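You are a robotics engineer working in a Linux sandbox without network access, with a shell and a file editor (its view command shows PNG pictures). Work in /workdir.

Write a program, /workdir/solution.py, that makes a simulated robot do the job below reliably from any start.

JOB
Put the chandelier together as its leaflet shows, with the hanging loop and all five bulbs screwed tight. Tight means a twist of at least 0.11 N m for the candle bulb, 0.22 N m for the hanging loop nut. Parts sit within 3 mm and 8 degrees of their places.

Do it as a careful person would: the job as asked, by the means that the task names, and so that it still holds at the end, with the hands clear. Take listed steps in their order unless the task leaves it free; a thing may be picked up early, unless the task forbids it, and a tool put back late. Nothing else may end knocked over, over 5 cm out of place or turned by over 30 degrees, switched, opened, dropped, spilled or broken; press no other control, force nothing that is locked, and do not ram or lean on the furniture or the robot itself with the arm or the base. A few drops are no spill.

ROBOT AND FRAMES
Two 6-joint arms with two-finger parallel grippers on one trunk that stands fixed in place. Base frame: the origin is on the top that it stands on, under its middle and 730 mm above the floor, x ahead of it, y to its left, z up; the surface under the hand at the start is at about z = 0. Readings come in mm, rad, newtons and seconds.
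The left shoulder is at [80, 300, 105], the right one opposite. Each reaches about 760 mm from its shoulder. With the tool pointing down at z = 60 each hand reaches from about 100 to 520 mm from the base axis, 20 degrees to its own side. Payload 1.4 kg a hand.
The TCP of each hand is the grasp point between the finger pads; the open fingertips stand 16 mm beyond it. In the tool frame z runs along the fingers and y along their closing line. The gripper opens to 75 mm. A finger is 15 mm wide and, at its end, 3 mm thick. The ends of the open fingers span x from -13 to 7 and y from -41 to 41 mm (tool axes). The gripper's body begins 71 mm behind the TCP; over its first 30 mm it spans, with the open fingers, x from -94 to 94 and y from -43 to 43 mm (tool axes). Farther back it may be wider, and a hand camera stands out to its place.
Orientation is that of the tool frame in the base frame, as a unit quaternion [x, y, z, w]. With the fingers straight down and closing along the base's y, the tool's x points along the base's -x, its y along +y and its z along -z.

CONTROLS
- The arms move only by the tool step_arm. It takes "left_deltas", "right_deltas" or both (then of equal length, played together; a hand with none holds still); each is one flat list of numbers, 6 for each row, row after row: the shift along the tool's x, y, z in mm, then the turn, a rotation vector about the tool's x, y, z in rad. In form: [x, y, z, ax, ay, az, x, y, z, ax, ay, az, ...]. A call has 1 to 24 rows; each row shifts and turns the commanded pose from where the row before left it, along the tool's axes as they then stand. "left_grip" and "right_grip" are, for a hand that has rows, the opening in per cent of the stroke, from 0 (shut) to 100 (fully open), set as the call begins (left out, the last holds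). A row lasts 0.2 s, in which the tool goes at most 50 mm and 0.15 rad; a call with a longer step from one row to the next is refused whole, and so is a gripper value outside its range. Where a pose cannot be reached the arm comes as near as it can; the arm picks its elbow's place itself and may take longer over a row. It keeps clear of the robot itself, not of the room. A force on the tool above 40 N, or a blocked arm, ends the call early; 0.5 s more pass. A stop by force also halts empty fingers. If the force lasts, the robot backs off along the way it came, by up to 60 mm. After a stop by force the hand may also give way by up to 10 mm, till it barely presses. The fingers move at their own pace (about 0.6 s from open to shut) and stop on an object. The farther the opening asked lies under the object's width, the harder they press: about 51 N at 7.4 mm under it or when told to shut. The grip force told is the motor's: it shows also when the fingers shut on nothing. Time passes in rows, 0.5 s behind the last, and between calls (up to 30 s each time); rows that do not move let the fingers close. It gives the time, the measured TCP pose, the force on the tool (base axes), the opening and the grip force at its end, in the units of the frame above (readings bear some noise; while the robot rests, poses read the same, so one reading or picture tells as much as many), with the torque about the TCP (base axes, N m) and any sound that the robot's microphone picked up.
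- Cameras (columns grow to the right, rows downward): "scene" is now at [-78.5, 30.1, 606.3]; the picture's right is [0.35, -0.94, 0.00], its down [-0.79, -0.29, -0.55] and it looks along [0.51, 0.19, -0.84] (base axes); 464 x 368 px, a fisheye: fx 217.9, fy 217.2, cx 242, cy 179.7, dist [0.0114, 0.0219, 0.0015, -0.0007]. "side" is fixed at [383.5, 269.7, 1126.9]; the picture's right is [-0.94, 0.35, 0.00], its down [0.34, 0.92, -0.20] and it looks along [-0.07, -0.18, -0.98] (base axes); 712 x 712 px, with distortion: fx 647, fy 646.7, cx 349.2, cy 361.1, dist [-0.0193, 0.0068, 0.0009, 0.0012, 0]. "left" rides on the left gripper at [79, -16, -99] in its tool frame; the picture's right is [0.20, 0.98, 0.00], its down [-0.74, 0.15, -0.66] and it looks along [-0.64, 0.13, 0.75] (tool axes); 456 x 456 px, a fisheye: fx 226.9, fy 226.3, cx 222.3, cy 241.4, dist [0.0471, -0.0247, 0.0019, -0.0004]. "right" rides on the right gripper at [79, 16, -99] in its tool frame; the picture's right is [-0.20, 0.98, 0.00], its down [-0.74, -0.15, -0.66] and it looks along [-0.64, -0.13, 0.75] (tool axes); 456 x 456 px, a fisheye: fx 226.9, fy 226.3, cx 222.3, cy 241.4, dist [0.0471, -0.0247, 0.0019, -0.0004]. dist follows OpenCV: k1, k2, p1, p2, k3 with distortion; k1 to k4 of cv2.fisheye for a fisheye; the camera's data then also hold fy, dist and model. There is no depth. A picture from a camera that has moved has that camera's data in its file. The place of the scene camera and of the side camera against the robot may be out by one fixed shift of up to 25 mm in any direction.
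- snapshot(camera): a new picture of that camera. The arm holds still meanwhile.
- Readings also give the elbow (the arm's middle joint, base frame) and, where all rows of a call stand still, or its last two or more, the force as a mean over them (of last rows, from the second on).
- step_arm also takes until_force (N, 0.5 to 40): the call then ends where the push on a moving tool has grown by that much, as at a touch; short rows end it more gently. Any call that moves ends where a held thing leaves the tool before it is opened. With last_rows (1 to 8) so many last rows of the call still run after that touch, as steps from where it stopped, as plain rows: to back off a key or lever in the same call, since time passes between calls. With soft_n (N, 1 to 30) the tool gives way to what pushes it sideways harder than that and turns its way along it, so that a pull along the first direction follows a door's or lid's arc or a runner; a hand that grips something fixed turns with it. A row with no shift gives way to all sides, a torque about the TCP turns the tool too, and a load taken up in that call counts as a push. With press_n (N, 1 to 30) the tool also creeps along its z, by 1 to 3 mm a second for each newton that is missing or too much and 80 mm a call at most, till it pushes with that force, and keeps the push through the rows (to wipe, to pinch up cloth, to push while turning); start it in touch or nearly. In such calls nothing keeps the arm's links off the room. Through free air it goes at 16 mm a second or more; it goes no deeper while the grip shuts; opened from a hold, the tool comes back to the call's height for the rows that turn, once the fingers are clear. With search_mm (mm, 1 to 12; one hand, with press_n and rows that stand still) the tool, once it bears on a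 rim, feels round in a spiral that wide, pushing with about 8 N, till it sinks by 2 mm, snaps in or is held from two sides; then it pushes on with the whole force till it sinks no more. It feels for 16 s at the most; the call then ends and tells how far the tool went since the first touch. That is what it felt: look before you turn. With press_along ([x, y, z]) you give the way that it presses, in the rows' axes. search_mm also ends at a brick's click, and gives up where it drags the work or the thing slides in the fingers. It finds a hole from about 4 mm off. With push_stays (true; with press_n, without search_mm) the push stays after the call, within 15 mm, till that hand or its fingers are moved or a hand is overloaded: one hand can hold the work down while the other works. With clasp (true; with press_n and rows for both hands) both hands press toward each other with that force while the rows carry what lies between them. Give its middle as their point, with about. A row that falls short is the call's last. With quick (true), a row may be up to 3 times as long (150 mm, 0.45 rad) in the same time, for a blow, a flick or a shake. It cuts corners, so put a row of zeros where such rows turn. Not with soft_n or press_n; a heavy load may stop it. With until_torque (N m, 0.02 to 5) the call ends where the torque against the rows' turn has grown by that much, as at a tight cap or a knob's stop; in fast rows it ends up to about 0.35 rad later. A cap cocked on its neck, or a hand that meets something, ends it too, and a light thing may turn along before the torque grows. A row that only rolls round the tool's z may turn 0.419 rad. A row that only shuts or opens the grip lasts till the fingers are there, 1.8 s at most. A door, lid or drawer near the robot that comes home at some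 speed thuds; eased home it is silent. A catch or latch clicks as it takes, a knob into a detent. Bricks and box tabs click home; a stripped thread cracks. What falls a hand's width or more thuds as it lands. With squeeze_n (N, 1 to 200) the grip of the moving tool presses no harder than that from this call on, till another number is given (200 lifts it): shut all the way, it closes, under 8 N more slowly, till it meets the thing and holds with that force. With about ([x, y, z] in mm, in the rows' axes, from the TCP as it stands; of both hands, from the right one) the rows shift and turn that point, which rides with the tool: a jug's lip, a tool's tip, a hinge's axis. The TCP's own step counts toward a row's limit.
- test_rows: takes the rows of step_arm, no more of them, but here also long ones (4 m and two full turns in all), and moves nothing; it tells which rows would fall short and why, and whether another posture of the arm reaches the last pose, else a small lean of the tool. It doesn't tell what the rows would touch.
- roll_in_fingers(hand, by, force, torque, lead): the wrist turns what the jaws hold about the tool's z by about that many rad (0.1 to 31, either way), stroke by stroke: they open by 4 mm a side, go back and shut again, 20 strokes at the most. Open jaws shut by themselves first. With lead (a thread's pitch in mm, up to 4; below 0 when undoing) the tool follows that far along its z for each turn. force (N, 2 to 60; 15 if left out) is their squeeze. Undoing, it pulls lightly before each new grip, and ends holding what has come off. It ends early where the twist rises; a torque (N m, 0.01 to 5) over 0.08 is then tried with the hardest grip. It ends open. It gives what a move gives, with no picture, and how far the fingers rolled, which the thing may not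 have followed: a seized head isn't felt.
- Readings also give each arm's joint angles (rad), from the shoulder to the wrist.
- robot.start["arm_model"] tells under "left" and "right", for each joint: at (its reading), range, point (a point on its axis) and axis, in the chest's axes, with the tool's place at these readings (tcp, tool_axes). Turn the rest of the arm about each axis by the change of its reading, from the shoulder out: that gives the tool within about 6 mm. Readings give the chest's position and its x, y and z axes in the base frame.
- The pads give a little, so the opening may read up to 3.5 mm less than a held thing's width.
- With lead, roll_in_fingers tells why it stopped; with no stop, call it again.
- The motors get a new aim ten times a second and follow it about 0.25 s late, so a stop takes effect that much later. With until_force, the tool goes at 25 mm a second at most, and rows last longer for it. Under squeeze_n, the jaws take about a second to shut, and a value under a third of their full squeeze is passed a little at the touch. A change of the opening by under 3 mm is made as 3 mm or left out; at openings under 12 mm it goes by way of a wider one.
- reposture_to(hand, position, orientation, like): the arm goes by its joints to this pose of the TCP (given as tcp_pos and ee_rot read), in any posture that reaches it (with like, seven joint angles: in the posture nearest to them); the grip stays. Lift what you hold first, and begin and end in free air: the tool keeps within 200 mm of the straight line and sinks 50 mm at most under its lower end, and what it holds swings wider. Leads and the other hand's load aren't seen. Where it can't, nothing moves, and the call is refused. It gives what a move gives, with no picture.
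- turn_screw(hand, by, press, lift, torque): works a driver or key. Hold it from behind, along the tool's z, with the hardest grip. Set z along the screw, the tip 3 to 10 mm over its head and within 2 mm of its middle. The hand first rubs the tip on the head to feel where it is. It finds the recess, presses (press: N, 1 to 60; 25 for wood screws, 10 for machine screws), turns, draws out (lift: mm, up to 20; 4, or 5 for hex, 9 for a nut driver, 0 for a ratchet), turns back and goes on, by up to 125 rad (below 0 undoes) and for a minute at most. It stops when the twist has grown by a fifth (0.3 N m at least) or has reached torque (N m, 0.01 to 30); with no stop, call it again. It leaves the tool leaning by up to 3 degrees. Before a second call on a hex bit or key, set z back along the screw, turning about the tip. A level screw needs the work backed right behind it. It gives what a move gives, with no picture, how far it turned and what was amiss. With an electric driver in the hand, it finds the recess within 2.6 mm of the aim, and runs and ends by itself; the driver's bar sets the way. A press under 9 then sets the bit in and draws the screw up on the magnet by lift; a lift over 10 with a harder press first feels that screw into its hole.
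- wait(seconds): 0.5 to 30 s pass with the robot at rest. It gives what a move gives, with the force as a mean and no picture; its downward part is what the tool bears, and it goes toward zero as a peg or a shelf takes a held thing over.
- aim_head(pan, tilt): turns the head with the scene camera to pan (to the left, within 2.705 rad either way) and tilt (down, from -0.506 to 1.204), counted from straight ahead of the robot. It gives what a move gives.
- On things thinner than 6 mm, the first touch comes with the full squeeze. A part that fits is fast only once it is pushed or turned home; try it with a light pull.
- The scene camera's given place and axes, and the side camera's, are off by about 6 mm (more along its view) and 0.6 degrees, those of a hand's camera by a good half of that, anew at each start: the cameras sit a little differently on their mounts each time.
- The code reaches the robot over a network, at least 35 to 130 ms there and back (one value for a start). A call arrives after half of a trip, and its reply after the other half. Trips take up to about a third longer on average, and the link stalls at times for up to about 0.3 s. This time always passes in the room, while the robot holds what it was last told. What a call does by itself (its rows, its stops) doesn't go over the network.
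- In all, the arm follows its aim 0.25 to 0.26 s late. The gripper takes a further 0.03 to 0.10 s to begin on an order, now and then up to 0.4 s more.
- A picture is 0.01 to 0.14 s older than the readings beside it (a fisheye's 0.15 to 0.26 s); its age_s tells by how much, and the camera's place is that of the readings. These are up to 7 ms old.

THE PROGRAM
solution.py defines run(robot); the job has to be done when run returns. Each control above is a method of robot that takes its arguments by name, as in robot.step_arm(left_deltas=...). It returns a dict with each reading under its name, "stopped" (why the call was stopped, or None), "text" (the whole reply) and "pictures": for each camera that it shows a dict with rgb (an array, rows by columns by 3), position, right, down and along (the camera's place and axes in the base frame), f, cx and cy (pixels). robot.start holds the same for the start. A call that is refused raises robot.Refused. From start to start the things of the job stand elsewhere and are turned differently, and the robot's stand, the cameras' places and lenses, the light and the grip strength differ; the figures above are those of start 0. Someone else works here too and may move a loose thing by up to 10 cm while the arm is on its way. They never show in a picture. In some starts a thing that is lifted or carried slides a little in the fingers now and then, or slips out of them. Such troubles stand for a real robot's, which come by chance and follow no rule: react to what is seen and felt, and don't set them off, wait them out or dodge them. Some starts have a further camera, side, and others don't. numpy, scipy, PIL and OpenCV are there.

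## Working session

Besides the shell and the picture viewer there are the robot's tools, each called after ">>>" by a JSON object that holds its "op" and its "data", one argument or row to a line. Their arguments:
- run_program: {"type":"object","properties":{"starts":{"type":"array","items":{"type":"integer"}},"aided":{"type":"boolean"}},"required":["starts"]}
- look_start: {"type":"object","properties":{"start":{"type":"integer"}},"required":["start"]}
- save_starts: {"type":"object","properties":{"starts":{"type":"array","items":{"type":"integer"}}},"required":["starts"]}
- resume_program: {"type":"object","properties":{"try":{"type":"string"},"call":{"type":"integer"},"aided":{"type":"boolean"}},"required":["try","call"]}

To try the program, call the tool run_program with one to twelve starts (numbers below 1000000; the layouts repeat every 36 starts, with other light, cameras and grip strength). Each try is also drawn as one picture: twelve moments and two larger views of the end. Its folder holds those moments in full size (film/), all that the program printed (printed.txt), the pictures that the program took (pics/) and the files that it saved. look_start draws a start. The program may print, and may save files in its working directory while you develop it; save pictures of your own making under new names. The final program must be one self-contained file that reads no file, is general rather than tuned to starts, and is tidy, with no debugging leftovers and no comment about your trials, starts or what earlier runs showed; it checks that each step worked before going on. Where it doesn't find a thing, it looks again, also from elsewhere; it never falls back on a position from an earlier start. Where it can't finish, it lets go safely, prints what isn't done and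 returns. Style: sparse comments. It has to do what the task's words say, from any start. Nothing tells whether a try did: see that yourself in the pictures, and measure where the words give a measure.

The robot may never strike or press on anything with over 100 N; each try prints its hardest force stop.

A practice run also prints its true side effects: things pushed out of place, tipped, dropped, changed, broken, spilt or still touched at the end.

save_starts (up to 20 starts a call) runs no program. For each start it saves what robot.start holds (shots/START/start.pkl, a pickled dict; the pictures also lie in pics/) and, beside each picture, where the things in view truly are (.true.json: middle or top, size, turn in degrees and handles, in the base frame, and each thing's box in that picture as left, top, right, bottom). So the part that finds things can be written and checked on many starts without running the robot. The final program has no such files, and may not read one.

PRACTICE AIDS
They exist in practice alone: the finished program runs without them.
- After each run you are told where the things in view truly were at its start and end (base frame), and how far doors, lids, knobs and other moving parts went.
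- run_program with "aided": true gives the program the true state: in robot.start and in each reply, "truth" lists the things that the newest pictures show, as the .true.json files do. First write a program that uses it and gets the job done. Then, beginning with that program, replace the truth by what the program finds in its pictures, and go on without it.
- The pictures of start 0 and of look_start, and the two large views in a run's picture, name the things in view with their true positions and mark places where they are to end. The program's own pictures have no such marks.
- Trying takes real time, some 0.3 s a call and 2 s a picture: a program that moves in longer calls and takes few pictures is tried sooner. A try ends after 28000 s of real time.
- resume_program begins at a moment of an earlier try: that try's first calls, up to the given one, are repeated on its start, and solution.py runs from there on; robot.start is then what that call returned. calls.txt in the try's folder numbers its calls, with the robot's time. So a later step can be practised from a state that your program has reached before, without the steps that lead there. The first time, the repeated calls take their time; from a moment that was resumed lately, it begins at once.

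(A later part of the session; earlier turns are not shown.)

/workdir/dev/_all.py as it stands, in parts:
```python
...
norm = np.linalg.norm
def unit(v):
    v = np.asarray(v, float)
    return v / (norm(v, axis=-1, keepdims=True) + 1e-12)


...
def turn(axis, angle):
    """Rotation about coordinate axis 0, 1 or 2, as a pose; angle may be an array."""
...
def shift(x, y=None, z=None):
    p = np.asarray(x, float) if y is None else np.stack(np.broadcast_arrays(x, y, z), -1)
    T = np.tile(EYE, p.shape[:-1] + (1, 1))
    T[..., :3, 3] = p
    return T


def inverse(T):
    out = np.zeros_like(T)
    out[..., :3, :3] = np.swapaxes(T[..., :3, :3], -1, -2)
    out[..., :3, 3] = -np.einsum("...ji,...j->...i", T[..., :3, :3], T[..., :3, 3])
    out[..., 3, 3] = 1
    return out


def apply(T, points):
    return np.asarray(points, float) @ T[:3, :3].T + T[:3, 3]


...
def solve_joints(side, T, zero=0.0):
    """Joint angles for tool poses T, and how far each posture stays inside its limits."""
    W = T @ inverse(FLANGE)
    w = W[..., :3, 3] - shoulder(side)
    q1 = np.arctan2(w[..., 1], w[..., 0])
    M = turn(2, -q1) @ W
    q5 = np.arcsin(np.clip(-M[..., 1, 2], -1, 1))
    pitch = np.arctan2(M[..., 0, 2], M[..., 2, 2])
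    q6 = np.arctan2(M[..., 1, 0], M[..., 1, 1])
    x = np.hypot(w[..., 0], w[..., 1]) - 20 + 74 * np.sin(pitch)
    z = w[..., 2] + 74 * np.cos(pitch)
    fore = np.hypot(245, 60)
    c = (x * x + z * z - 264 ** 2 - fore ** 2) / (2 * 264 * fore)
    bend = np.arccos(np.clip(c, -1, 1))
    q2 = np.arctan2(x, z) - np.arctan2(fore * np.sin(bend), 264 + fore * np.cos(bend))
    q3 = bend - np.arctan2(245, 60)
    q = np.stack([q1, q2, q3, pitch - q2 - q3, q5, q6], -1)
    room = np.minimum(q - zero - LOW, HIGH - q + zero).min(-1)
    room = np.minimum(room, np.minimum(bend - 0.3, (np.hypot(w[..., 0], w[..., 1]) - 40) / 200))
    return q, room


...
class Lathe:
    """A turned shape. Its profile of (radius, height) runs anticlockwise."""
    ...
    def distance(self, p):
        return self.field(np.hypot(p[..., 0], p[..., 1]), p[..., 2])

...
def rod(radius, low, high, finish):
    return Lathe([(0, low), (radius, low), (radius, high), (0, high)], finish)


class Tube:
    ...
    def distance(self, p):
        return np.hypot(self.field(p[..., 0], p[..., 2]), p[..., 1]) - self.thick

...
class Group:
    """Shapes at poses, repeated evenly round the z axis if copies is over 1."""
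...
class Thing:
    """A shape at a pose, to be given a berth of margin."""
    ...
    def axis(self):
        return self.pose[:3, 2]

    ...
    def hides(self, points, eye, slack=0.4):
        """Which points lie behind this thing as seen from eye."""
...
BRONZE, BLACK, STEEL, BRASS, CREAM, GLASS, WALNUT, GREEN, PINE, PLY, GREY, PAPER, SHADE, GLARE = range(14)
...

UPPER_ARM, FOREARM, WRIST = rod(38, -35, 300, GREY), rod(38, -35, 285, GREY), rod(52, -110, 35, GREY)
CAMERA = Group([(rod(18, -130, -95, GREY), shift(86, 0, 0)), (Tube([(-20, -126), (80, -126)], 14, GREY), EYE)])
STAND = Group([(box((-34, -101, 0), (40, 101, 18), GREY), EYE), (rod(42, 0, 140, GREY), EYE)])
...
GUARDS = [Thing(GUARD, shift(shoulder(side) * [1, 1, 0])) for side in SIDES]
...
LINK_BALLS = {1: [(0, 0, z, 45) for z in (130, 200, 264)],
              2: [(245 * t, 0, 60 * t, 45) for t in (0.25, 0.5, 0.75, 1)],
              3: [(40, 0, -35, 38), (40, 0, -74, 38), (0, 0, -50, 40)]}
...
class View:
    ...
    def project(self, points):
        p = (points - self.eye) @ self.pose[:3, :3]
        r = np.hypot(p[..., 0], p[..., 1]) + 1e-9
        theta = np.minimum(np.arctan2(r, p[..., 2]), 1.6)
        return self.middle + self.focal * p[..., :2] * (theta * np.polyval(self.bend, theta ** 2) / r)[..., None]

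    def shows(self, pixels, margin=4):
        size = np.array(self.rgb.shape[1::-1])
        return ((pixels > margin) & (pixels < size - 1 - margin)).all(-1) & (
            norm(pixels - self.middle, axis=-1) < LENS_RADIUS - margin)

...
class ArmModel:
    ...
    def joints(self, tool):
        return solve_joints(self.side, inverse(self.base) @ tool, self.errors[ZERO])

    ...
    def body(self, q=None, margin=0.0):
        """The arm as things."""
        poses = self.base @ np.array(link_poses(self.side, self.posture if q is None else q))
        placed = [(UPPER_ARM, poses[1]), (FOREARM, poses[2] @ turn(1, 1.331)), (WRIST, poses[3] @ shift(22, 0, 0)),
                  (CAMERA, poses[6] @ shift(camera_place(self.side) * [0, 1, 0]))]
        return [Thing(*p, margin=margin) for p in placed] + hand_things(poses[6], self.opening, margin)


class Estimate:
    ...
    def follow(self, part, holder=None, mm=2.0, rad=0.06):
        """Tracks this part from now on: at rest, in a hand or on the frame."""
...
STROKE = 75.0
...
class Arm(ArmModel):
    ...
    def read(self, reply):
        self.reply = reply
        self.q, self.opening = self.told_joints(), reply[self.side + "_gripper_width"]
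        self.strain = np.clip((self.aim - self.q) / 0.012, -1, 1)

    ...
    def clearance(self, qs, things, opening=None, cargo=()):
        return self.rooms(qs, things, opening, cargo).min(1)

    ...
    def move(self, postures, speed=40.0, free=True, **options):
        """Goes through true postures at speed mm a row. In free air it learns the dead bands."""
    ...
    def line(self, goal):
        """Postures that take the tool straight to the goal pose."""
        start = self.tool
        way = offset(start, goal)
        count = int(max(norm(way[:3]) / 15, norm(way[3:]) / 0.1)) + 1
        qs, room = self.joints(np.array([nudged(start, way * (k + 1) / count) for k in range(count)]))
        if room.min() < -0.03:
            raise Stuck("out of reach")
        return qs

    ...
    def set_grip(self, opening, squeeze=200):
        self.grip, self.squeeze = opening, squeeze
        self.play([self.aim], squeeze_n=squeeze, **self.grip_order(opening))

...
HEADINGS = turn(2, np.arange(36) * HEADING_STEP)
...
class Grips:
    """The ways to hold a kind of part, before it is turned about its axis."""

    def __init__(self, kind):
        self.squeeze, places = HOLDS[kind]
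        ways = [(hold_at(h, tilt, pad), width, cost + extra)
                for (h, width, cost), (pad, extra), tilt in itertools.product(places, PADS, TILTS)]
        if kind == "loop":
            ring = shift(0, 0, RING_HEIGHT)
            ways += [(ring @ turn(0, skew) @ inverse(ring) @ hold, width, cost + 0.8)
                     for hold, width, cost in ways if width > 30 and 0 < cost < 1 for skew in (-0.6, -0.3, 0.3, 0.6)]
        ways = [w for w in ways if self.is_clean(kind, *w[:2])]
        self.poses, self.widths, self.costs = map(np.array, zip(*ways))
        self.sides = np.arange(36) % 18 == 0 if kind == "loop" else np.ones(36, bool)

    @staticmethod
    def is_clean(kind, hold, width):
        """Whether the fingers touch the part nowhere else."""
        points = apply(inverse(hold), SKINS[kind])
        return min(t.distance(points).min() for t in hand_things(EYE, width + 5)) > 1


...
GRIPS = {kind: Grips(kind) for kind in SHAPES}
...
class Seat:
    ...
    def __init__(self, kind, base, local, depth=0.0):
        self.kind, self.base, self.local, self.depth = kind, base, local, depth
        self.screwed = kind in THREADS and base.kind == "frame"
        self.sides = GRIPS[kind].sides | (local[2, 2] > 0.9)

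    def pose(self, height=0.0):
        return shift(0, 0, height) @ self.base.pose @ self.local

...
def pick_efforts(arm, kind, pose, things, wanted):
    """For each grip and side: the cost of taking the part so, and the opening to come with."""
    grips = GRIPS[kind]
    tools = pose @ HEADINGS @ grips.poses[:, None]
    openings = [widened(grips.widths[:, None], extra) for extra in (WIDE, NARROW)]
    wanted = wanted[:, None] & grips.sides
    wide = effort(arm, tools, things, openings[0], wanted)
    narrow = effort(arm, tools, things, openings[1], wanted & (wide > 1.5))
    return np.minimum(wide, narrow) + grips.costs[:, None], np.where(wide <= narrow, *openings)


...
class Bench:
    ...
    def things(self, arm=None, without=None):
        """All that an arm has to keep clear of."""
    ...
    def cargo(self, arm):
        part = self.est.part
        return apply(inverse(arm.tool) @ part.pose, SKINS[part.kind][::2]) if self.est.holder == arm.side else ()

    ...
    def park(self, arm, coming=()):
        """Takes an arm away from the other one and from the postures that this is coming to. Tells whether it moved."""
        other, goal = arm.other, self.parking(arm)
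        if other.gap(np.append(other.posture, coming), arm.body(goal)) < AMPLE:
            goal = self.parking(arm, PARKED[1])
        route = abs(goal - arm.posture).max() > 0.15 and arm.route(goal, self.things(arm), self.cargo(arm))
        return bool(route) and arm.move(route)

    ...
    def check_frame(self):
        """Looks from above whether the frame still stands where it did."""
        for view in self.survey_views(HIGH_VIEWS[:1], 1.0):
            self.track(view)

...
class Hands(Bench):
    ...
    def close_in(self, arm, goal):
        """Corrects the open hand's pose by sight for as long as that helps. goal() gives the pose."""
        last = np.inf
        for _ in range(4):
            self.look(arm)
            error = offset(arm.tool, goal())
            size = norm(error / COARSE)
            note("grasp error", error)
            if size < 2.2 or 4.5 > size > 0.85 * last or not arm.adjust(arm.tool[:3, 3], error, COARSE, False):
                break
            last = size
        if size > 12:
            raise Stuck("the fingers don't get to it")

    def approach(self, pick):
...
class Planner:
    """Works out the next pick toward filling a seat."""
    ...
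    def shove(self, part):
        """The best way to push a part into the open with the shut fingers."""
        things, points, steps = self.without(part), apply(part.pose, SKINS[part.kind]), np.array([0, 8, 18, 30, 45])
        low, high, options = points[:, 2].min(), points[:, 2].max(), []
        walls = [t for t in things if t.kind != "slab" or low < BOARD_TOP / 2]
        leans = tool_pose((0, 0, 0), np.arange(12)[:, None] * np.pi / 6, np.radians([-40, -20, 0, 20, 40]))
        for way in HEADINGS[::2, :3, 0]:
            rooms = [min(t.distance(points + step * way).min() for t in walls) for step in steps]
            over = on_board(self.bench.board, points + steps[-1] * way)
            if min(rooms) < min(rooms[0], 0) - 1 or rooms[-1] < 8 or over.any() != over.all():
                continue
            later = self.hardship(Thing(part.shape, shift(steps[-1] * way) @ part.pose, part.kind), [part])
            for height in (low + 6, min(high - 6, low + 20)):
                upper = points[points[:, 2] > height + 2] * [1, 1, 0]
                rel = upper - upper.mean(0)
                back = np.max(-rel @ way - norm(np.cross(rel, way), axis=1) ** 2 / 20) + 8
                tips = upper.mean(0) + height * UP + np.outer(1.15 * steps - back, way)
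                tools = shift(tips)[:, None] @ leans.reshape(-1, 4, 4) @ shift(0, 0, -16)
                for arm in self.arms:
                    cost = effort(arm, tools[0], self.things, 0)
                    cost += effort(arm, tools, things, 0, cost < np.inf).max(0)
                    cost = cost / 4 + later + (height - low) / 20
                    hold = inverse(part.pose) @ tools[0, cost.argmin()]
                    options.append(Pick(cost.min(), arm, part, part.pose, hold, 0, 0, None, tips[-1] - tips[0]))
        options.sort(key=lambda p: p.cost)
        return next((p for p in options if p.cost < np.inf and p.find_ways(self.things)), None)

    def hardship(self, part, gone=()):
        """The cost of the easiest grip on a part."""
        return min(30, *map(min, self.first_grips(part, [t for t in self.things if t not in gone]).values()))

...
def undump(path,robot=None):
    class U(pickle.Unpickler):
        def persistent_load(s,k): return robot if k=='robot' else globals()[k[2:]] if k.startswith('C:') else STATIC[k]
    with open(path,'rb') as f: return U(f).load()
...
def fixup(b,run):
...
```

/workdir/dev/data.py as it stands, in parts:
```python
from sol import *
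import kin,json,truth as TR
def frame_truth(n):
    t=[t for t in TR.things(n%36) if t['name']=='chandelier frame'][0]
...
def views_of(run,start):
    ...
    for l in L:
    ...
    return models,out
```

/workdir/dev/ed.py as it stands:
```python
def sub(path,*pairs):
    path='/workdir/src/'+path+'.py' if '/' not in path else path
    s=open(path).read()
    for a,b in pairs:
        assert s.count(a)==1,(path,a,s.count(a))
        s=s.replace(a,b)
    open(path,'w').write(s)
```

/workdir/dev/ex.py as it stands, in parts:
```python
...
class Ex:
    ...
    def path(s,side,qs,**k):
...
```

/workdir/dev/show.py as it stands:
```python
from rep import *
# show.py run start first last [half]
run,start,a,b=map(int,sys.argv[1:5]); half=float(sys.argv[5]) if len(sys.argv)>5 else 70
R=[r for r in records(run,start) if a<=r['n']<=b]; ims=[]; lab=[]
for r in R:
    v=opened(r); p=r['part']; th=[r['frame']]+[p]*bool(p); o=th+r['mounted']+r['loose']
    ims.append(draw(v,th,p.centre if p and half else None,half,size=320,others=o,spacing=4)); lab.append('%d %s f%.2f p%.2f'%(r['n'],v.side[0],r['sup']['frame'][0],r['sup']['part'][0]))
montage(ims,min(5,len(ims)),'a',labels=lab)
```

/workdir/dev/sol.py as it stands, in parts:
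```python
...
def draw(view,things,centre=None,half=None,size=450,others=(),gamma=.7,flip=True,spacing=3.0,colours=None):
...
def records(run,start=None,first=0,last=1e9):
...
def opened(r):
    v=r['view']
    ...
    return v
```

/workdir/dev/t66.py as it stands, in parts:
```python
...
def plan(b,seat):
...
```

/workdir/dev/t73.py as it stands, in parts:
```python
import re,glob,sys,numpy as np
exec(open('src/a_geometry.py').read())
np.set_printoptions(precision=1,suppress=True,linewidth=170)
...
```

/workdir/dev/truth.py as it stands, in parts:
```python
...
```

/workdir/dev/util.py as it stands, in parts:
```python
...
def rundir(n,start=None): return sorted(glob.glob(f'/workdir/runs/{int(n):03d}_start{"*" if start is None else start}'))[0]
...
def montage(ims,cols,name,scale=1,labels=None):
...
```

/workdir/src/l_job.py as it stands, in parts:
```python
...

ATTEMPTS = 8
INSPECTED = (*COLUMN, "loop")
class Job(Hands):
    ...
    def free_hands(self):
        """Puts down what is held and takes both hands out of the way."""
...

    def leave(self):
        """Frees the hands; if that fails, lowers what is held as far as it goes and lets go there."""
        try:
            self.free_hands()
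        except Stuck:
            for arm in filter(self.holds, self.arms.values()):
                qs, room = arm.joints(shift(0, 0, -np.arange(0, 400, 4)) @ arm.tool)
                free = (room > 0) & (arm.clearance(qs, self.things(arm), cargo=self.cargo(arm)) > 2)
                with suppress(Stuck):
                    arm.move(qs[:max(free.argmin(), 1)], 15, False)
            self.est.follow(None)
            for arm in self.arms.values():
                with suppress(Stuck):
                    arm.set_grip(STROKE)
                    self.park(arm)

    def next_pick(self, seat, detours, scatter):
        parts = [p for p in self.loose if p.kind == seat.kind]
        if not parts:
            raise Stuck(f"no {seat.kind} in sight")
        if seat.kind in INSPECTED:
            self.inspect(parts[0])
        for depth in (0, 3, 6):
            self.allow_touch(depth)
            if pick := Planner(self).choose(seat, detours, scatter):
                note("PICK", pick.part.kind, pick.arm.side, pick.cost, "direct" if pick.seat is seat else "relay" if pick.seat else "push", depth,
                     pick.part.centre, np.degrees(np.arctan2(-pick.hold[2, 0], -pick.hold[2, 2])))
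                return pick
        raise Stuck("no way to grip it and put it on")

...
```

```bash
cd /workdir && python3 - <<'EOF'
import sys,re; sys.path.insert(0,'dev')
from ed import sub
sub('c_parts',('3: [(40, 0, -35, 38), (40, 0, -74, 38), (0, 0, -50, 40)]','3: [(50, 0, -30, 42), (64, 0, -73, 47), (0, 0, -62, 45)]'))
EOF
cd dev; cat > t89.py <<'EOF'
from rep import *
R=records(34,70,1000,1500)+records(34,68,58,400); ims=[]; seen=[]
for r in R:
    v=r['view']; w=v.other_arm[2]; T=w.pose@shift(-22,0,0); c=apply(T,(30,0,-50)); d=norm(c-v.eye); loc=unit(apply(inverse(T),v.eye)-(30,0,-50))
    if d<400 and v.shows(v.project(c),40) and v.blockers[2].hides(c[None],v.eye)[0]==0 and not any(b.hides(c[None],v.eye)[0] for b in v.blockers[:2]) and all(norm(loc-s)>0.3 for s in seen):
        seen.append(loc); v=opened(r)
        balls=[Thing(Lathe([(x[3]*np.cos(a),x[3]*np.sin(a)) for a in np.linspace(-1.5707,1.5707,41)],GREY),T@shift(x[:3])) for x in LINK_BALLS[3]]
        ims.append(draw(v,balls+[w],c,150,size=400,gamma=.45,colours=[(255,0,0)]*3+[(0,255,0)]))
print(len(ims)); montage(ims[:8],4,'a')
EOF
python3 t89.py
```

```text
6
```

View /workdir/view/a.png

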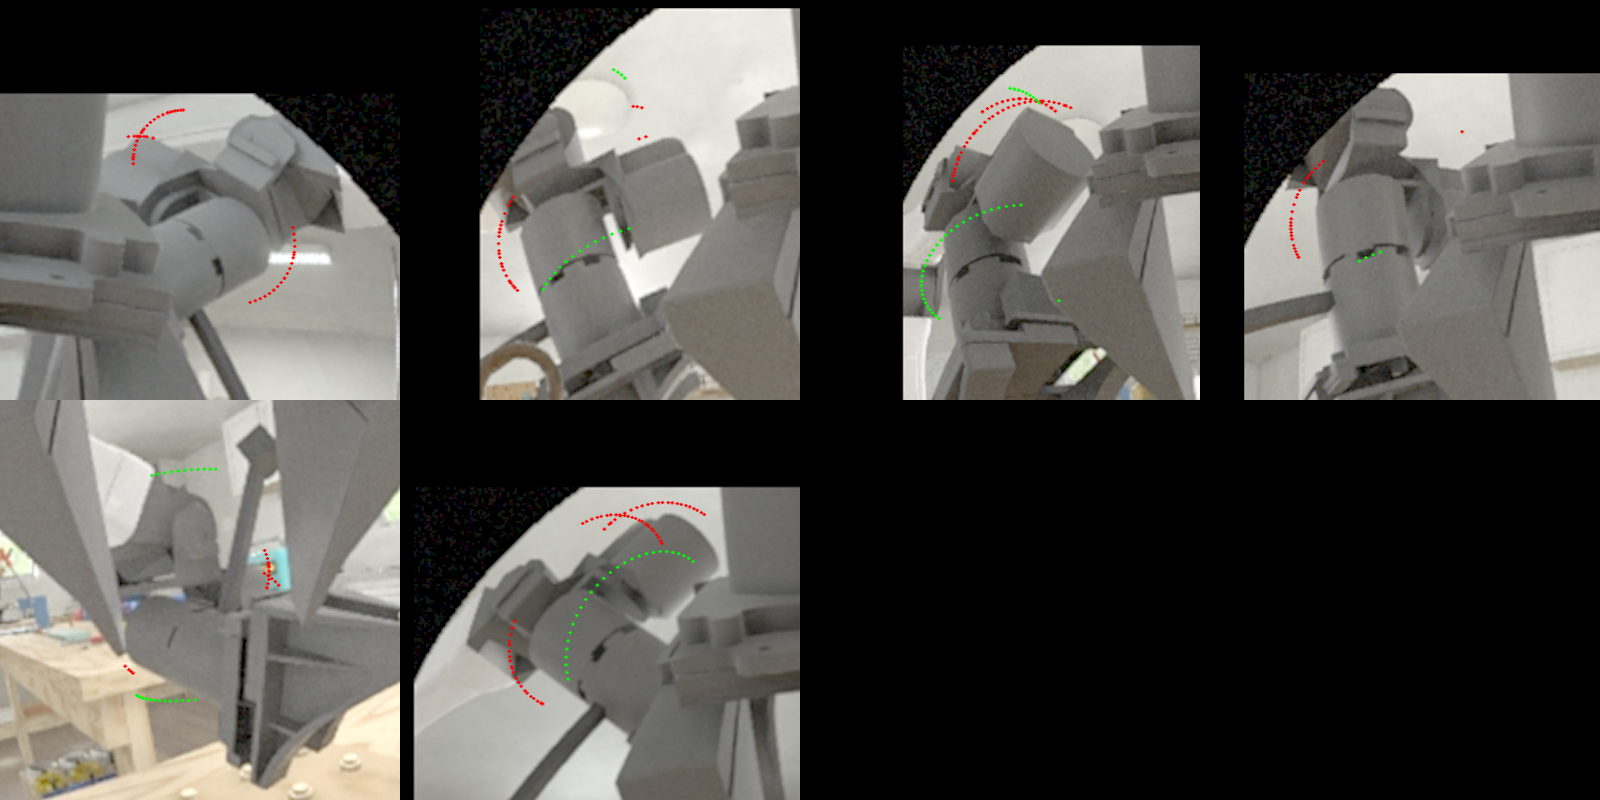

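```bash
cd /workdir && python3 - <<'EOF'
import sys,re; sys.path.insert(0,'dev')
from ed import sub
sub('c_parts',('3: [(50, 0, -30, 42), (64, 0, -73, 47), (0, 0, -62, 45)]','3: [(25, 0, -35, 38), (66, 0, -74, 46), (0, 0, -60, 42)]'),
('''UPPER_ARM, FOREARM, WRIST = rod(38, -35, 300, GREY), rod(38, -35, 285, GREY), rod(52, -110, 35, GREY)
''','''UPPER_ARM, FOREARM = rod(38, -35, 300, GREY), rod(38, -35, 285, GREY)
WRIST = Group([(rod(50, -110, 35, GREY), shift(10, 0, 0)), (rod(32, 30, 95, GREY), shift(0, 0, -74) @ turn(1, np.pi / 2))])
'''.replace('(10, 0, 0)), ','(10, 0, 0)),\n               ')))
sub('e_model',('(WRIST, poses[3] @ shift(22, 0, 0))','(WRIST, poses[3])'))
sub('a_geometry',('''    room = np.minimum(room, np.minimum(bend - 0.3, (np.hypot(w[..., 0], w[..., 1]) - 40) / 200))
''','''    stretch = np.maximum(bend - 0.3, (bend - 0.3) / 6)
    room = np.minimum(room, np.minimum(stretch, (np.hypot(w[..., 0], w[..., 1]) - 40) / 200))
'''))
sub('g_arm',('if room.min() < -0.03:','if room.min() < min(-0.03, self.joints(start)[1] - 0.01):'))
sub('j_hands',('''        if size > 12:
''','''        if size > 12:
            arm.shunned.append(arm.posture)
'''))
s=open('src/l_job.py').read(); i=s.index('    def leave('); j=s.index('    def next_pick(')
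s=s[:i]+'''    def leave(self):
        """Frees the hands; if that fails, lowers what is held as far as it goes and lets go there."""
        for _ in range(3):
            with suppress(Stuck):
                return self.free_hands()
        for arm in filter(self.holds, self.arms.values()):
            qs, room = arm.joints(shift(0, 0, -np.arange(0, 400, 4)) @ arm.tool)
            free = (room > -0.05) & (arm.clearance(qs, self.things(arm), cargo=self.cargo(arm)) > -2)
            with suppress(Stuck):
                arm.move(qs[:max(free.argmin() - 1, 1)], 15, False)
        self.est.follow(None)
        for arm in self.arms.values():
            with suppress(Stuck):
                arm.set_grip(STROKE)
                self.park(arm)

'''+s[j:]
s=s.replace('''                    self.free_hands()
                    self.check_frame()''','''                    self.leave()
                    self.check_frame()''').replace('ATTEMPTS = 8','ATTEMPTS = 10')
open('src/l_job.py','w').write(s)
EOF
ls runs/034_start70/ck_* | tr '\n' ' '; cd dev; cat > t90.py <<'EOF'
import os; os.environ['OPENBLAS_NUM_THREADS']='1'
from t66 import *
for m in (0,-8,-16,-100):
    b=undump(rundir(34,70)+'/ck_260.pkl') if os.path.exists(rundir(34,70)+'/ck_260.pkl') else undump(sorted(glob.glob(rundir(34,70)+'/ck_2[56]?.pkl'))[0]); seat=b.order[4]
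    for g in GUARDS: g.margin=m
    p=[p for p in b.loose if p.kind=='loop'][0]; r=records(34,70,267,272)[0]; p.pose=r['part'].pose
    print(m,p.centre,p.axis,p.pose[:3,0],Planner(b).hardship(p),plan(b,seat)[0],flush=True)
EOF
python3 t90.py; python3 show.py 34 70 262 275 90 | tail -1
```

```text
runs/034_start70/ck_1066.pkl runs/034_start70/ck_1109.pkl runs/034_start70/ck_1145.pkl runs/034_start70/ck_1183.pkl runs/034_start70/ck_1219.pkl runs/034_start70/ck_1261.pkl runs/034_start70/ck_1306.pkl runs/034_start70/ck_1342.pkl runs/034_start70/ck_135.pkl runs/034_start70/ck_1378.pkl runs/034_start70/ck_1418.pkl runs/034_start70/ck_1451.pkl runs/034_start70/ck_1681.pkl runs/034_start70/ck_185.pkl runs/034_start70/ck_1937.pkl runs/034_start70/ck_2074.pkl runs/034_start70/ck_2171.pkl runs/034_start70/ck_227.pkl runs/034_start70/ck_2305.pkl runs/034_start70/ck_261.pkl runs/034_start70/ck_54.pkl 0 [ 175.19 -243.6    13.71] [ 0.81 -0.58 -0.04] [ 0.29  0.47 -0.83] 30 lo r push [-26. -45.   0.] 30.3 at [ 190. -227.    7.] lean 20 r push [ 9. 51.  0.] 31.1 at [ 152. -291.   21.] lean 40 r push [ -9. -51.   0.] 31.0 at [ 170. -219.    7.] lean 20 touch touch touch FAIL (3s)
-8 [ 175.19 -243.6    13.71] [ 0.81 -0.58 -0.04] [ 0.29  0.47 -0.83] 30 lo r push [-26. -45.   0.] 30.3 at [ 190. -227.    7.] lean 20 r push [ 9. 51.  0.] 31.1 at [ 152. -291.   21.] lean 40 r push [ -9. -51.   0.] 31.0 at [ 170. -219.    7.] lean 20 touch touch touch FAIL (3s)
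-16 [ 175.19 -243.6    13.71] [ 0.81 -0.58 -0.04] [ 0.29  0.47 -0.83] 30 lo r push [-26. -45.   0.] 30.3 at [ 190. -227.    7.] lean 20 r push [ 9. 51.  0.] 31.1 at [ 152. -291.   21.] lean 40 r push [ -9. -51.   0.] 31.0 at [ 170. -219.    7.] lean 20 touch touch touch FAIL (3s)
-100 [ 175.19 -243.6    13.71] [ 0.81 -0.58 -0.04] [ 0.29  0.47 -0.83] 30 lo r push [-26. -45.   0.] 30.3 at [ 190. -227.    7.] lean 20 r push [ 9. 51.  0.] 31.1 at [ 152. -291.   21.] lean 40 r push [ -9. -51.   0.] 31.0 at [ 170. -219.    7.] lean 20 touch touch touch FAIL (3s)
```

View /workdir/view/a.png

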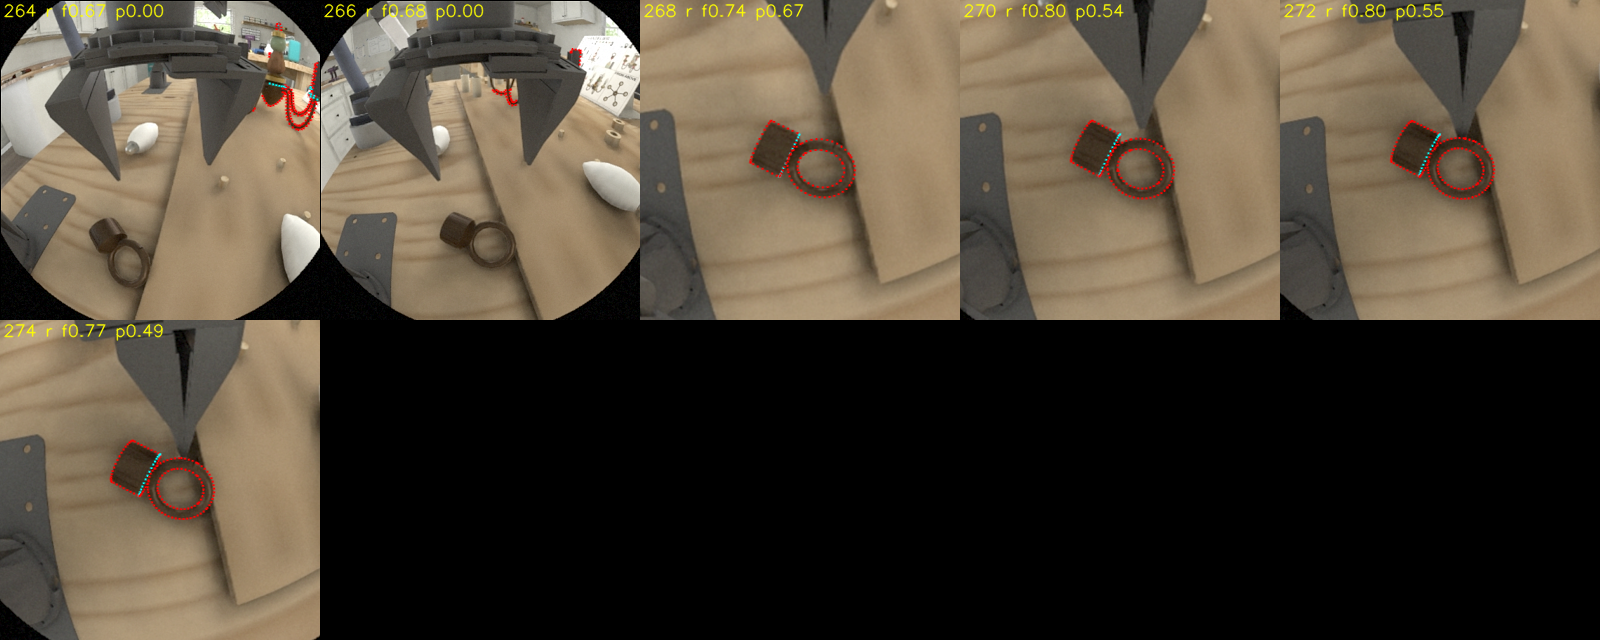

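```bash
cd /workdir && python3 - <<'EOF'
import sys,re; sys.path.insert(0,'dev')
from ed import sub
sub('h_plan',('''        self.sides = np.arange(36) % 18 == 0 if kind == "loop" else np.ones(36, bool)
''','''        self.side_costs = np.zeros((len(ways), len(HEADINGS)))
        for costs, (hold, width, _) in zip(self.side_costs, ways if kind == "loop" else []):
            all_round = width < 30 and all(self.is_clean(kind, R @ hold, width) for R in HEADINGS[3:18:3])
            costs[np.arange(36) % 18 > 0] = 2 if all_round else np.inf
'''),('''    """The ways to hold a kind of part, before it is turned about its axis."""
''','''    """The ways to hold a kind of part, and the cost of taking each from every side of its axis."""
'''),('GRIPS[kind].sides | (local[2, 2] > 0.9)','~GRIPS[kind].side_costs.any(0) | (local[2, 2] > 0.9)'),
('wanted[:, None] & grips.sides','wanted[:, None] & (grips.side_costs < np.inf)'),
('np.minimum(wide, narrow) + grips.costs[:, None], np','np.minimum(wide, narrow) + grips.costs[:, None] + grips.side_costs, np'))
sub('k_plan',('''            later = self.hardship(Thing(part.shape, shift(steps[-1] * way) @ part.pose, part.kind), [part])
''','''            pushed = Thing(part.shape, shift(steps[-1] * way) @ part.pose, part.kind)
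            later = self.hardship(pushed, [part]) + sum(max(130 - g.distance(pushed.centre), 0) for g in GUARDS) / 12
'''))
EOF
cd dev; sed -i 's/for m in (0,-8,-16,-100)/for m in (0,)/' t90.py; python3 t90.py; cat > t91.py <<'EOF'
import os; os.environ['OPENBLAS_NUM_THREADS']='1'
from t66 import *
# plan every seat of these runs offline from the checkpoints, with the poses that were found at the pick
for a in sys.argv[1:]:
    run=int(a)
    for d in sorted(glob.glob(f'/workdir/runs/{run:03d}_*')):
        s=int(d.split('start')[-1]); line=[]; L=open(d+'/log.txt').read().splitlines()
        for i,l in enumerate(L):
            if 'SEAT' in l and ('loop' in l or 'bulb' in l or 'foot' in l):
                n=int(l[1:].split()[0]); b=fixup(undump(d+'/ck_%d.pkl'%n),'%03d'%run); seat=b.order[b.at]
                old=next((x.split() for x in L[i:] if 'PICK' in x),['']*9)
                line.append(plan(b,seat)[0].split(' (')[0]+' {%s}'%old[5])
        print(s,' | '.join(line),flush=True)
EOF
(timeout 550 python3 t91.py 30 & timeout 550 python3 t91.py 28 34; wait)
```

```text
0 [ 175.19 -243.6    13.71] [ 0.81 -0.58 -0.04] [ 0.29  0.47 -0.83] 2.8180064841996204 lo r 7.8 t83 (4s)
48 fo l 6.9 t38 {1.63} | lo r>loopL 6.9 t-68 l 2.7 t68 {6.88}
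56 fo r 1.2 t60 {1.17} | lo r 2.9 t68 {2.89} | bu r 4.0 t60 {3.90} | bu r 1.0 t75 {0.96} | bu l>bulbL 4.4 t-90 l 0.5 t53 {4.37} | bu r 1.2 t90 {1.22} | bu r>bulbH 3.1 t-45 l 0.1 t38 {3.13}
49 fo r 3.1 t53 {2.74} | lo r>loopL 5.3 t-128 r 1.9 t68 {5.43} | bu r 3.0 t53 {2.99} | bu r 1.1 t60 {1.08} | bu r>bulbL 3.9 t128 l 0.5 t75 {3.93} | bu r>bulbL 3.8 t128 r 0.2 t60 {3.76} | bu r>bulbH 3.9 t-52 r 0.1 t30 {3.90}
57 fo r 5.5 t45 {5.41} | lo l>loopL 9.0 t-75 l 2.4 t68 {8.78} | bu l 4.3 t60 {4.33} | bu r>bulbH 3.0 t60 l 0.1 t53 {2.99} | bu r 1.3 t83 {1.31} | bu r>bulbH 3.1 t-37 r 0.1 t53 {3.07}
50 fo r 2.5 t53 {2.46} | lo r>loopL 6.3 t-60 r 2.0 t68 {6.30} | bu r>bulbH 5.4 t60 l 2.5 t53 {5.37} | bu r 0.8 t60 {0.81} | bu l 2.1 t83 {2.06} | bu r 1.9 t90 {1.89} | bu r>bulbH 2.8 t-37 l 0.1 t38 {2.78}
51 fo r 3.3 t53 {0.92} | lo r>loopL 6.3 t105 r 1.9 t68 {5.90} | bu r 5.3 t60 {5.28} | bu l 4.4 t60 {4.39} | bu r 1.0 t75 {0.96} | bu l 4.4 t83 {4.37} | bu r 2.2 t90 {2.25}
58 fo r>footU 9.8 t-7 r 3.6 t53 {9.80} | lo r 6.7 t98 {6.43} | bu r>bulbH 4.8 t-45 r 1.8 t53 {4.76} | bu r>bulbL 3.6 t-75 l 0.2 t53 {3.62} | bu r 1.1 t68 {1.11} | bu r 3.6 t98 {3.79} | bu r 6.1 t68 {6.14}
59 fo r 4.8 t45 {4.88} | lo r 4.6 t75 {3.36} | bu r 5.4 t60 {}
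52 fo r>footU 8.7 t0 r 3.6 t53 {6.07} | lo r>loopL 8.9 t-60 r 2.0 t68 {9.11} | bu l 1.3 t53 {1.26} | bu r 1.2 t60 {1.22} | bu l 0.6 t83 {0.56} | bu r 0.3 t60 {0.31} | bu r>bulbH 3.7 t-37 l 0.1 t38 {3.65}
60 fo r 3.9 t53 {3.88} | lo r>loopL 6.2 t-68 r 2.0 t68 {6.29} | bu r 2.6 t60 {2.58} | bu r>bulbH 3.3 t-45 l 0.1 t53 {3.25} | bu r 0.9 t83 {0.93} | bu r 1.2 t60 {1.21} | bu r 1.4 t75 {1.38}
53 fo r 5.3 t45 {5.10} | lo r>loopL 6.5 t105 r 1.8 t68 {6.50} | bu r 5.0 t60 {5.00} | bu r 0.3 t53 {0.25} | bu r>bulbH 3.7 t68 l 0.1 t53 {3.74} | bu r 1.2 t90 {1.17} | bu r>bulbH 6.1 t-37 l 0.1 t38 {6.13}
61 fo r 4.0 t53 {3.39} | lo r 2.1 t68 {2.06} | bu r 2.1 t60 {2.09} | bu r>bulbH 5.0 t-52 l 0.1 t45 {3.80} | bu r 1.3 t60 {1.32} | bu r 2.7 t60 {2.67} | bu r>bulbH 3.0 t-37 r 0.1 t38 {3.00}
54 fo r 3.3 t53 {3.48} | lo r>loopL 5.4 t-135 r 2.0 t68 {5.39} | bu l>bulbL 6.3 t-45 l 2.0 t53 {6.31} | bu r 1.2 t75 {1.24} | bu r>bulbH 3.5 t-45 l 0.4 t53 {3.49} | bu r 1.2 t90 {1.20} | bu r>bulbL 5.3 t128 l 0.3 t60 {5.35}
62 fo r 6.5 t45 {5.36} | lo r>loopL 9.4 t-90 r 2.0 t68 {11.73} | bu r>bulbL 6.3 t98 r 2.8 t53 {6.25} | bu r 4.2 t83 {4.25} | bu r>bulbH 3.5 t-37 r 0.5 t53 {3.48} | bu r 2.5 t75 {2.51} | bu r>bulbL 3.9 t-82 r 0.6 t53 {3.94}
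55 fo l 4.1 t53 {3.99} | lo l>loopL 7.8 t158 r 2.1 t68 {7.78} | bu r 1.0 t53 {1.01} | bu r>bulbH 5.5 t-60 l 0.4 t53 {4.00} | bu r 0.2 t68 {0.18} | bu r 2.5 t60 {2.54} | bu r 4.8 t83 {4.64}
63 fo r 5.2 t45 {5.93} | lo r>loopL 10.0 t-82 l 3.6 t68 {9.45} | bu r 3.4 t60 {3.37} | bu l 2.5 t83 {2.52} | bu r 0.2 t53 {0.23} | bu r>bulbL 3.9 t98 r 0.6 t53 {3.88} | bu r 3.7 t90 {3.72}
68 fo r>footU 9.0 t-7 r 3.5 t53 {10.27} | lo r 2.6 t68 {1.89} | bu r>bulbH 5.6 t-52 r 2.6 t60 {5.58} | bu r 2.8 t98 {2.78} | bu r>bulbL 4.0 t128 l 0.6 t60 {4.01} | bu r>bulbH 3.1 t-37 r 0.1 t38 {3.14} | bu r>bulbL 5.1 t-68 l 0.2 t53 {5.08}
64 fo r 4.5 t53 {3.40} | lo l 3.4 t68 {2.54} | bu r>bulbH 3.4 t60 l 0.4 t45 {3.44} | bu r 3.1 t83 {3.05} | bu r>bulbH 3.0 t-37 l 0.1 t38 {3.03} | bu r>bulbL 3.6 t-90 r 0.2 t45 {3.59} | bu r>bulbH 3.3 t-52 r 0.1 t45 {3.33}
65 fo r 2.2 t53 {2.25} | lo r 6.9 t83 {7.27} | bu r 1.2 t60 {1.22} | bu l>bulbL 4.5 t128 l 1.0 t60 {4.51} | bu r 1.2 t75 {1.18} | bu r>bulbH 3.3 t-60 r 0.1 t53 {3.31} | bu r 2.7 t98 {2.69}
69 fo r>footU 8.8 t0 r 3.6 t53 {7.88} | lo r>loopL 6.0 t120 r 2.3 t68 {6.09} | bu l 2.9 t53 {2.94} | bu l 1.8 t53 {1.75} | bu r>bulbH 3.9 t-45 l 0.1 t38 {3.76} | bu r>bulbH 3.1 t-45 l 0.1 t38 {3.10} | bu r>bulbH 4.6 t-45 l 0.1 t30 {4.55}
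66 fo r 6.0 t45 {5.05} | lo r>loopL 5.3 t-112 r 1.9 t68 {5.31} | bu r 3.7 t60 {3.73} | bu r 1.9 t75 {1.89} | bu r>bulbL 4.0 t120 l 0.6 t60 {3.96} | bu r 3.4 t90 {3.37} | bu r>bulbH 4.7 t-45 r 0.9 t45 {4.67}
70 fo l 5.3 t53 {3.51} | lo r 8.3 t90 {30.33} | bu r 5.3 t60 {5.29} | bu r 1.7 t98 {1.04} | bu r>bulbL 5.4 t128 l 1.0 t60 {5.39} | bu r 2.0 t98 {1.97} | bu r>bulbH 3.2 t-45 l 0.1 t38 {3.15}
67 fo l 4.7 t45 {5.00} | lo r>loopL 5.3 t-120 r 1.9 t68 {5.40} | bu r 4.8 t60 {4.78} | bu r 0.5 t68 {0.50} | bu r>bulbH 3.9 t-45 l 0.1 t53 {3.88} | bu r 4.5 t75 {2.14} | bu r>bulbL 5.2 t135 r 0.8 t75 {5.19}
71 fo r 5.1 t45 {5.03} | bu l>bulbL 4.7 t-112 l 1.0 t53 {4.67} | bu r 0.9 t53 {0.90} | bu r>bulbL 4.1 t135 l 0.5 t53 {4.05} | bu r 1.4 t83 {1.42} | bu r 2.0 t83 {2.04}
72 fo r>footU 7.7 t0 r 3.6 t53 {5.45} | lo r>loopL 6.5 t-128 r 1.9 t68 {6.85} | bu r 4.3 t60 {4.31} | bu r 0.9 t75 {0.92} | bu l 2.4 t75 {2.40} | bu r 4.1 t90 {4.12} | bu l>bulbL 4.0 t-120 l 0.3 t60 {4.04}
73 fo r 1.1 t60 {1.04} | lo r>loopL 9.4 t-105 r 1.9 t68 {10.51} | bu r 4.4 t60 {4.37} | bu r 0.4 t60 {0.42} | bu r>bulbL 4.4 t83 l 1.0 t53 {4.40} | bu r 4.0 t83 {3.98} | bu r>bulbH 3.4 t-45 l 0.5 t38 {3.43}
```

```bash
cd /workdir && ls && ls src dev runs | head -150 && wc -l src/*.py && cat src/m_run.py && cat dev/r_a.py && cat dev/mk.sh
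```

```text
dev
pics
runs
shots
solution.py
src
src_24
src_28
src_29
src_30
src_old
start0
view
dev:
__pycache__
_all.py
ba.py
big.py
cam.py
colours.npy
data.py
ed.py
ex.py
fake.py
final.py
first.py
fiterr.py
hooks.py
kin.py
lf
lg
mk.sh
pick.py
picks.py
plot.py
r_a.py
r_b.py
r_c.py
r_col.py
r_d.py
r_e.py
r_exp.py
r_f.py
r_full.py
r_survey.py
r_thread.py
r_thread2.py
refit.py
rep.py
replay.py
shapefit.py
show.py
sol.py
sol28.py
strokes.py
sv.py
t1.py
t10.py
t11.py
t12.py
t13.py
t14.py
t15.py
t16.py
t17.py
t18.py
t19.py
t2.py
t20.py
t21.py
t22.py
t23.py
t24.py
t25.py
t3.py
t30.py
t31.py
t32.py
t33.py
t34.py
t35.py
t36.py
t37.py
t38.py
t39.py
t4.py
t40.py
t41.py
t42.py
t43.py
t44.py
t45.py
t46.py
t47.py
t48.py
t49.py
t5.py
t50.py
t51.py
t52.py
t53.py
t54.py
t55.py
t56.py
t57.py
t58.py
t59.py
t6.py
t60.py
t61.py
t62.py
t63.py
t64.py
t65.py
t66.py
t67.py
t68.py
t69.py
t7.py
t70.py
t71.py
t72.py
t73.py
t75.py
t76.py
t77.py
t78.py
t79.py
t8.py
t80.py
t81.py
t82.py
t83.py
t84.py
t85.py
t86.py
t87.py
t88.py
t89.py
t9.py
t90.py
t91.py
tight.py
truth.py
util.py

runs:
002_start1
004_start0
005_start0
006_start0
006_start36
007_start0
008_start0
008_start1
008_start14
008_start2
008_start22
008_start7
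009_start0
009_start36
010_start0
011_start0
   165 src/a_geometry.py
   229 src/b_shapes.py
   103 src/c_parts.py
   212 src/d_vision.py
   223 src/e_model.py
   297 src/f_search.py
   231 src/g_arm.py
   213 src/h_plan.py
   255 src/i_bench.py
   379 src/j_hands.py
   130 src/k_plan.py
   144 src/l_job.py
    13 src/m_run.py
  2594 total


def run(robot):
    job = Job(robot)
    job.survey()
    seats = job.seats()
    while seats and job.fill(seats[0]):
        seats.pop(0)
    job.leave()
    if seats:
        print("Not done:", ", ".join(f"{count} x {kind}" for kind, count in Counter(s.kind for s in seats).items()))
    else:
        print("The chandelier is put together.")
def run(robot):
    global ATTEMPTS; ATTEMPTS=5
    guarded(robot,lambda r: work(fresh(r)))
#!/bin/sh
# dev build: source + hooks + the given run() file
cd /workdir && cat src/*.py dev/hooks.py dev/r_full.py "$1" > solution.py && python3 -m py_compile solution.py && rm -rf __pycache__
```

```bash
cd /workdir && cat src/l_job.py
```

```text
# ---------------------------------------------------------------- the job

ATTEMPTS = 10
INSPECTED = (*COLUMN, "loop")


class Job(Hands):

    def seats(self):
        """The places of the parts, in the leaflet's order."""
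        out, z = [], HUB_TOP
        for kind in INSPECTED:
            out.append(Seat(kind, self.frame, shift(0, 0, z), STEM_TOP - z))
            z += SKINS[kind][:, 2].max()
        spots = [apply(turn(2, k * 0.4 * np.pi), (ARM_SPAN, 0, 0)) for k in range(5)]
        spots.sort(key=lambda p: -apply(self.frame.pose, p)[0])
        for kind, z in (("cup", COLLAR_TOP), ("sleeve", COLLAR_TOP + 2.7), ("bulb", SOCKET_TOP - 11)):
            out += [Seat(kind, self.frame, shift(x, y, z), SOCKET_TOP - z) for x, y, _ in spots]
        return out

    def inspect(self, part):
        """Makes out from close by how a part lies."""
        views, others = self.close_ups(part.centre), self.things(without=part)
        if not views:
            return
        score, found = make_out(part, views, others)
        note("inspect", part.kind, score, offset(part.pose, found.pose), np.degrees(np.arccos(found.axis[2])))
        if score < 0.22:
            self.loose.remove(part)
            raise Stuck(f"the {part.kind} isn't where it was")
        part.pose = found.pose

    def find_on(self, seat):
        """Looks whether a part is on its seat already, and if so follows it."""
        views = self.close_ups(apply(seat.pose(), SHAPES[seat.kind].centre))
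        spins = turn(2, np.arange(4 if seat.kind == "loop" else 1) * np.pi / 4)
        poses = [seat.pose(height) @ R for height in np.arange(0, seat.depth, 7) for R in spins]
        score, part = best_fit(seat.kind, poses, views, self.things())
        note("find on", score, offset(seat.pose(), part.pose))
        if score > 0.22 + angle_between(part.axis, UP) and norm(offset(seat.pose(), part.pose)[:2]) < 4:
            self.est.follow(part, "frame", 0.5, 0.02)
            return part
        return None

    def free_hands(self):
        """Puts down what is held and takes both hands out of the way."""
        est = self.est
        for arm in self.arms.values():
            if self.holds(arm):
                self.set_aside(arm)
        est.follow(None)
        for arm in self.arms.values():
            opening = max(arm.opening, min(arm.opening + 14, STROKE), 40)
            if arm.clearance(arm.posture, self.things(), opening)[0] < 20 or arm.grip == 0:
                self.let_go(arm, opening)
        for arm in self.arms.values():
            self.park(arm)

    def set_aside(self, arm):
        part = self.est.part
        hold, points = inverse(part.pose) @ arm.tool, apply(part.pose, SKINS[part.kind])
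        if lift := next((h for h in range(0, 150, 10) if self.frame.distance(points + h * UP).min() > 5), 0):
            self.slide(arm, shift(0, 0, lift) @ arm.tool, 10, False)
        places = Planner(self).rests(part)
        for gap in (0, 5, 12, 25):
            rests = [Seat(part.kind, self.board, shift(0, 0, gap) @ p.local, p.depth) for p in places]
            costs = [seat_efforts(arm, rest, hold[None], arm.opening + 2, self.things())[0].min() for rest in rests]
            if min(costs, default=np.inf) < np.inf:
                return self.put_down(arm, rests[np.argmin(costs + RANDOM.uniform(0, 1, len(costs)))])
        raise Stuck("no place to put it down")

    def leave(self):
        """Frees the hands; if that fails, lowers what is held as far as it goes and lets go there."""
        for _ in range(3):
            with suppress(Stuck):
                return self.free_hands()
        for arm in filter(self.holds, self.arms.values()):
            qs, room = arm.joints(shift(0, 0, -np.arange(0, 400, 4)) @ arm.tool)
            free = (room > -0.05) & (arm.clearance(qs, self.things(arm), cargo=self.cargo(arm)) > -2)
            with suppress(Stuck):
                arm.move(qs[:max(free.argmin() - 1, 1)], 15, False)
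        self.est.follow(None)
        for arm in self.arms.values():
            with suppress(Stuck):
                arm.set_grip(STROKE)
                self.park(arm)

    def next_pick(self, seat, detours, scatter):
        parts = [p for p in self.loose if p.kind == seat.kind]
        if not parts:
            raise Stuck(f"no {seat.kind} in sight")
        if seat.kind in INSPECTED:
            self.inspect(parts[0])
        for depth in (0, 3, 6):
            self.allow_touch(depth)
            if pick := Planner(self).choose(seat, detours, scatter):
                note("PICK", pick.part.kind, pick.arm.side, pick.cost, "direct" if pick.seat is seat else "relay" if pick.seat else "push", depth,
                     pick.part.centre, np.degrees(np.arctan2(-pick.hold[2, 0], -pick.hold[2, 2])))
                return pick
        raise Stuck("no way to grip it and put it on")

    def fetch(self, seat, scatter=0):
        """Gets a part onto a seat, by way of other places if need be. Scatter varies the choice of grip."""
        for detours in (True, True, True, False, False):
            try:
                pick = self.next_pick(seat, detours, scatter)
                (self.take if pick.seat else self.push)(pick)
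            finally:
                self.allow_touch(0)
            if pick.seat is seat:
                return self.mount(pick.arm, seat)
            if pick.seat:
                self.put_down(pick.arm, pick.seat)
        raise Stuck("no good grip")

    def fill(self, seat):
        """Tells whether the seat could be filled."""
        for attempt in range(ATTEMPTS):
            try:
                if attempt:
                    self.leave()
                    self.check_frame()
                    if part := self.find_on(seat):
                        self.finish(part, seat)
                        return True
                    self.take_stock(True)
                self.fetch(seat, np.clip(attempt - 1, 0, 2) * 2)
                return True
            except (Stuck, np.linalg.LinAlgError) as trouble:
                print(f"{seat.kind}: {trouble}")
                note("TROUBLE", trouble)
        return False

    def finish(self, part, seat):
        """Brings home a part that is on its seat already."""
        if seat.screwed:
            return self.screw(None, seat)
        if self.height(seat) > 2.8:
            self.est.follow(None)
            self.loose.append(part)
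            return self.fetch(seat)
        self.fix(part, seat)
```

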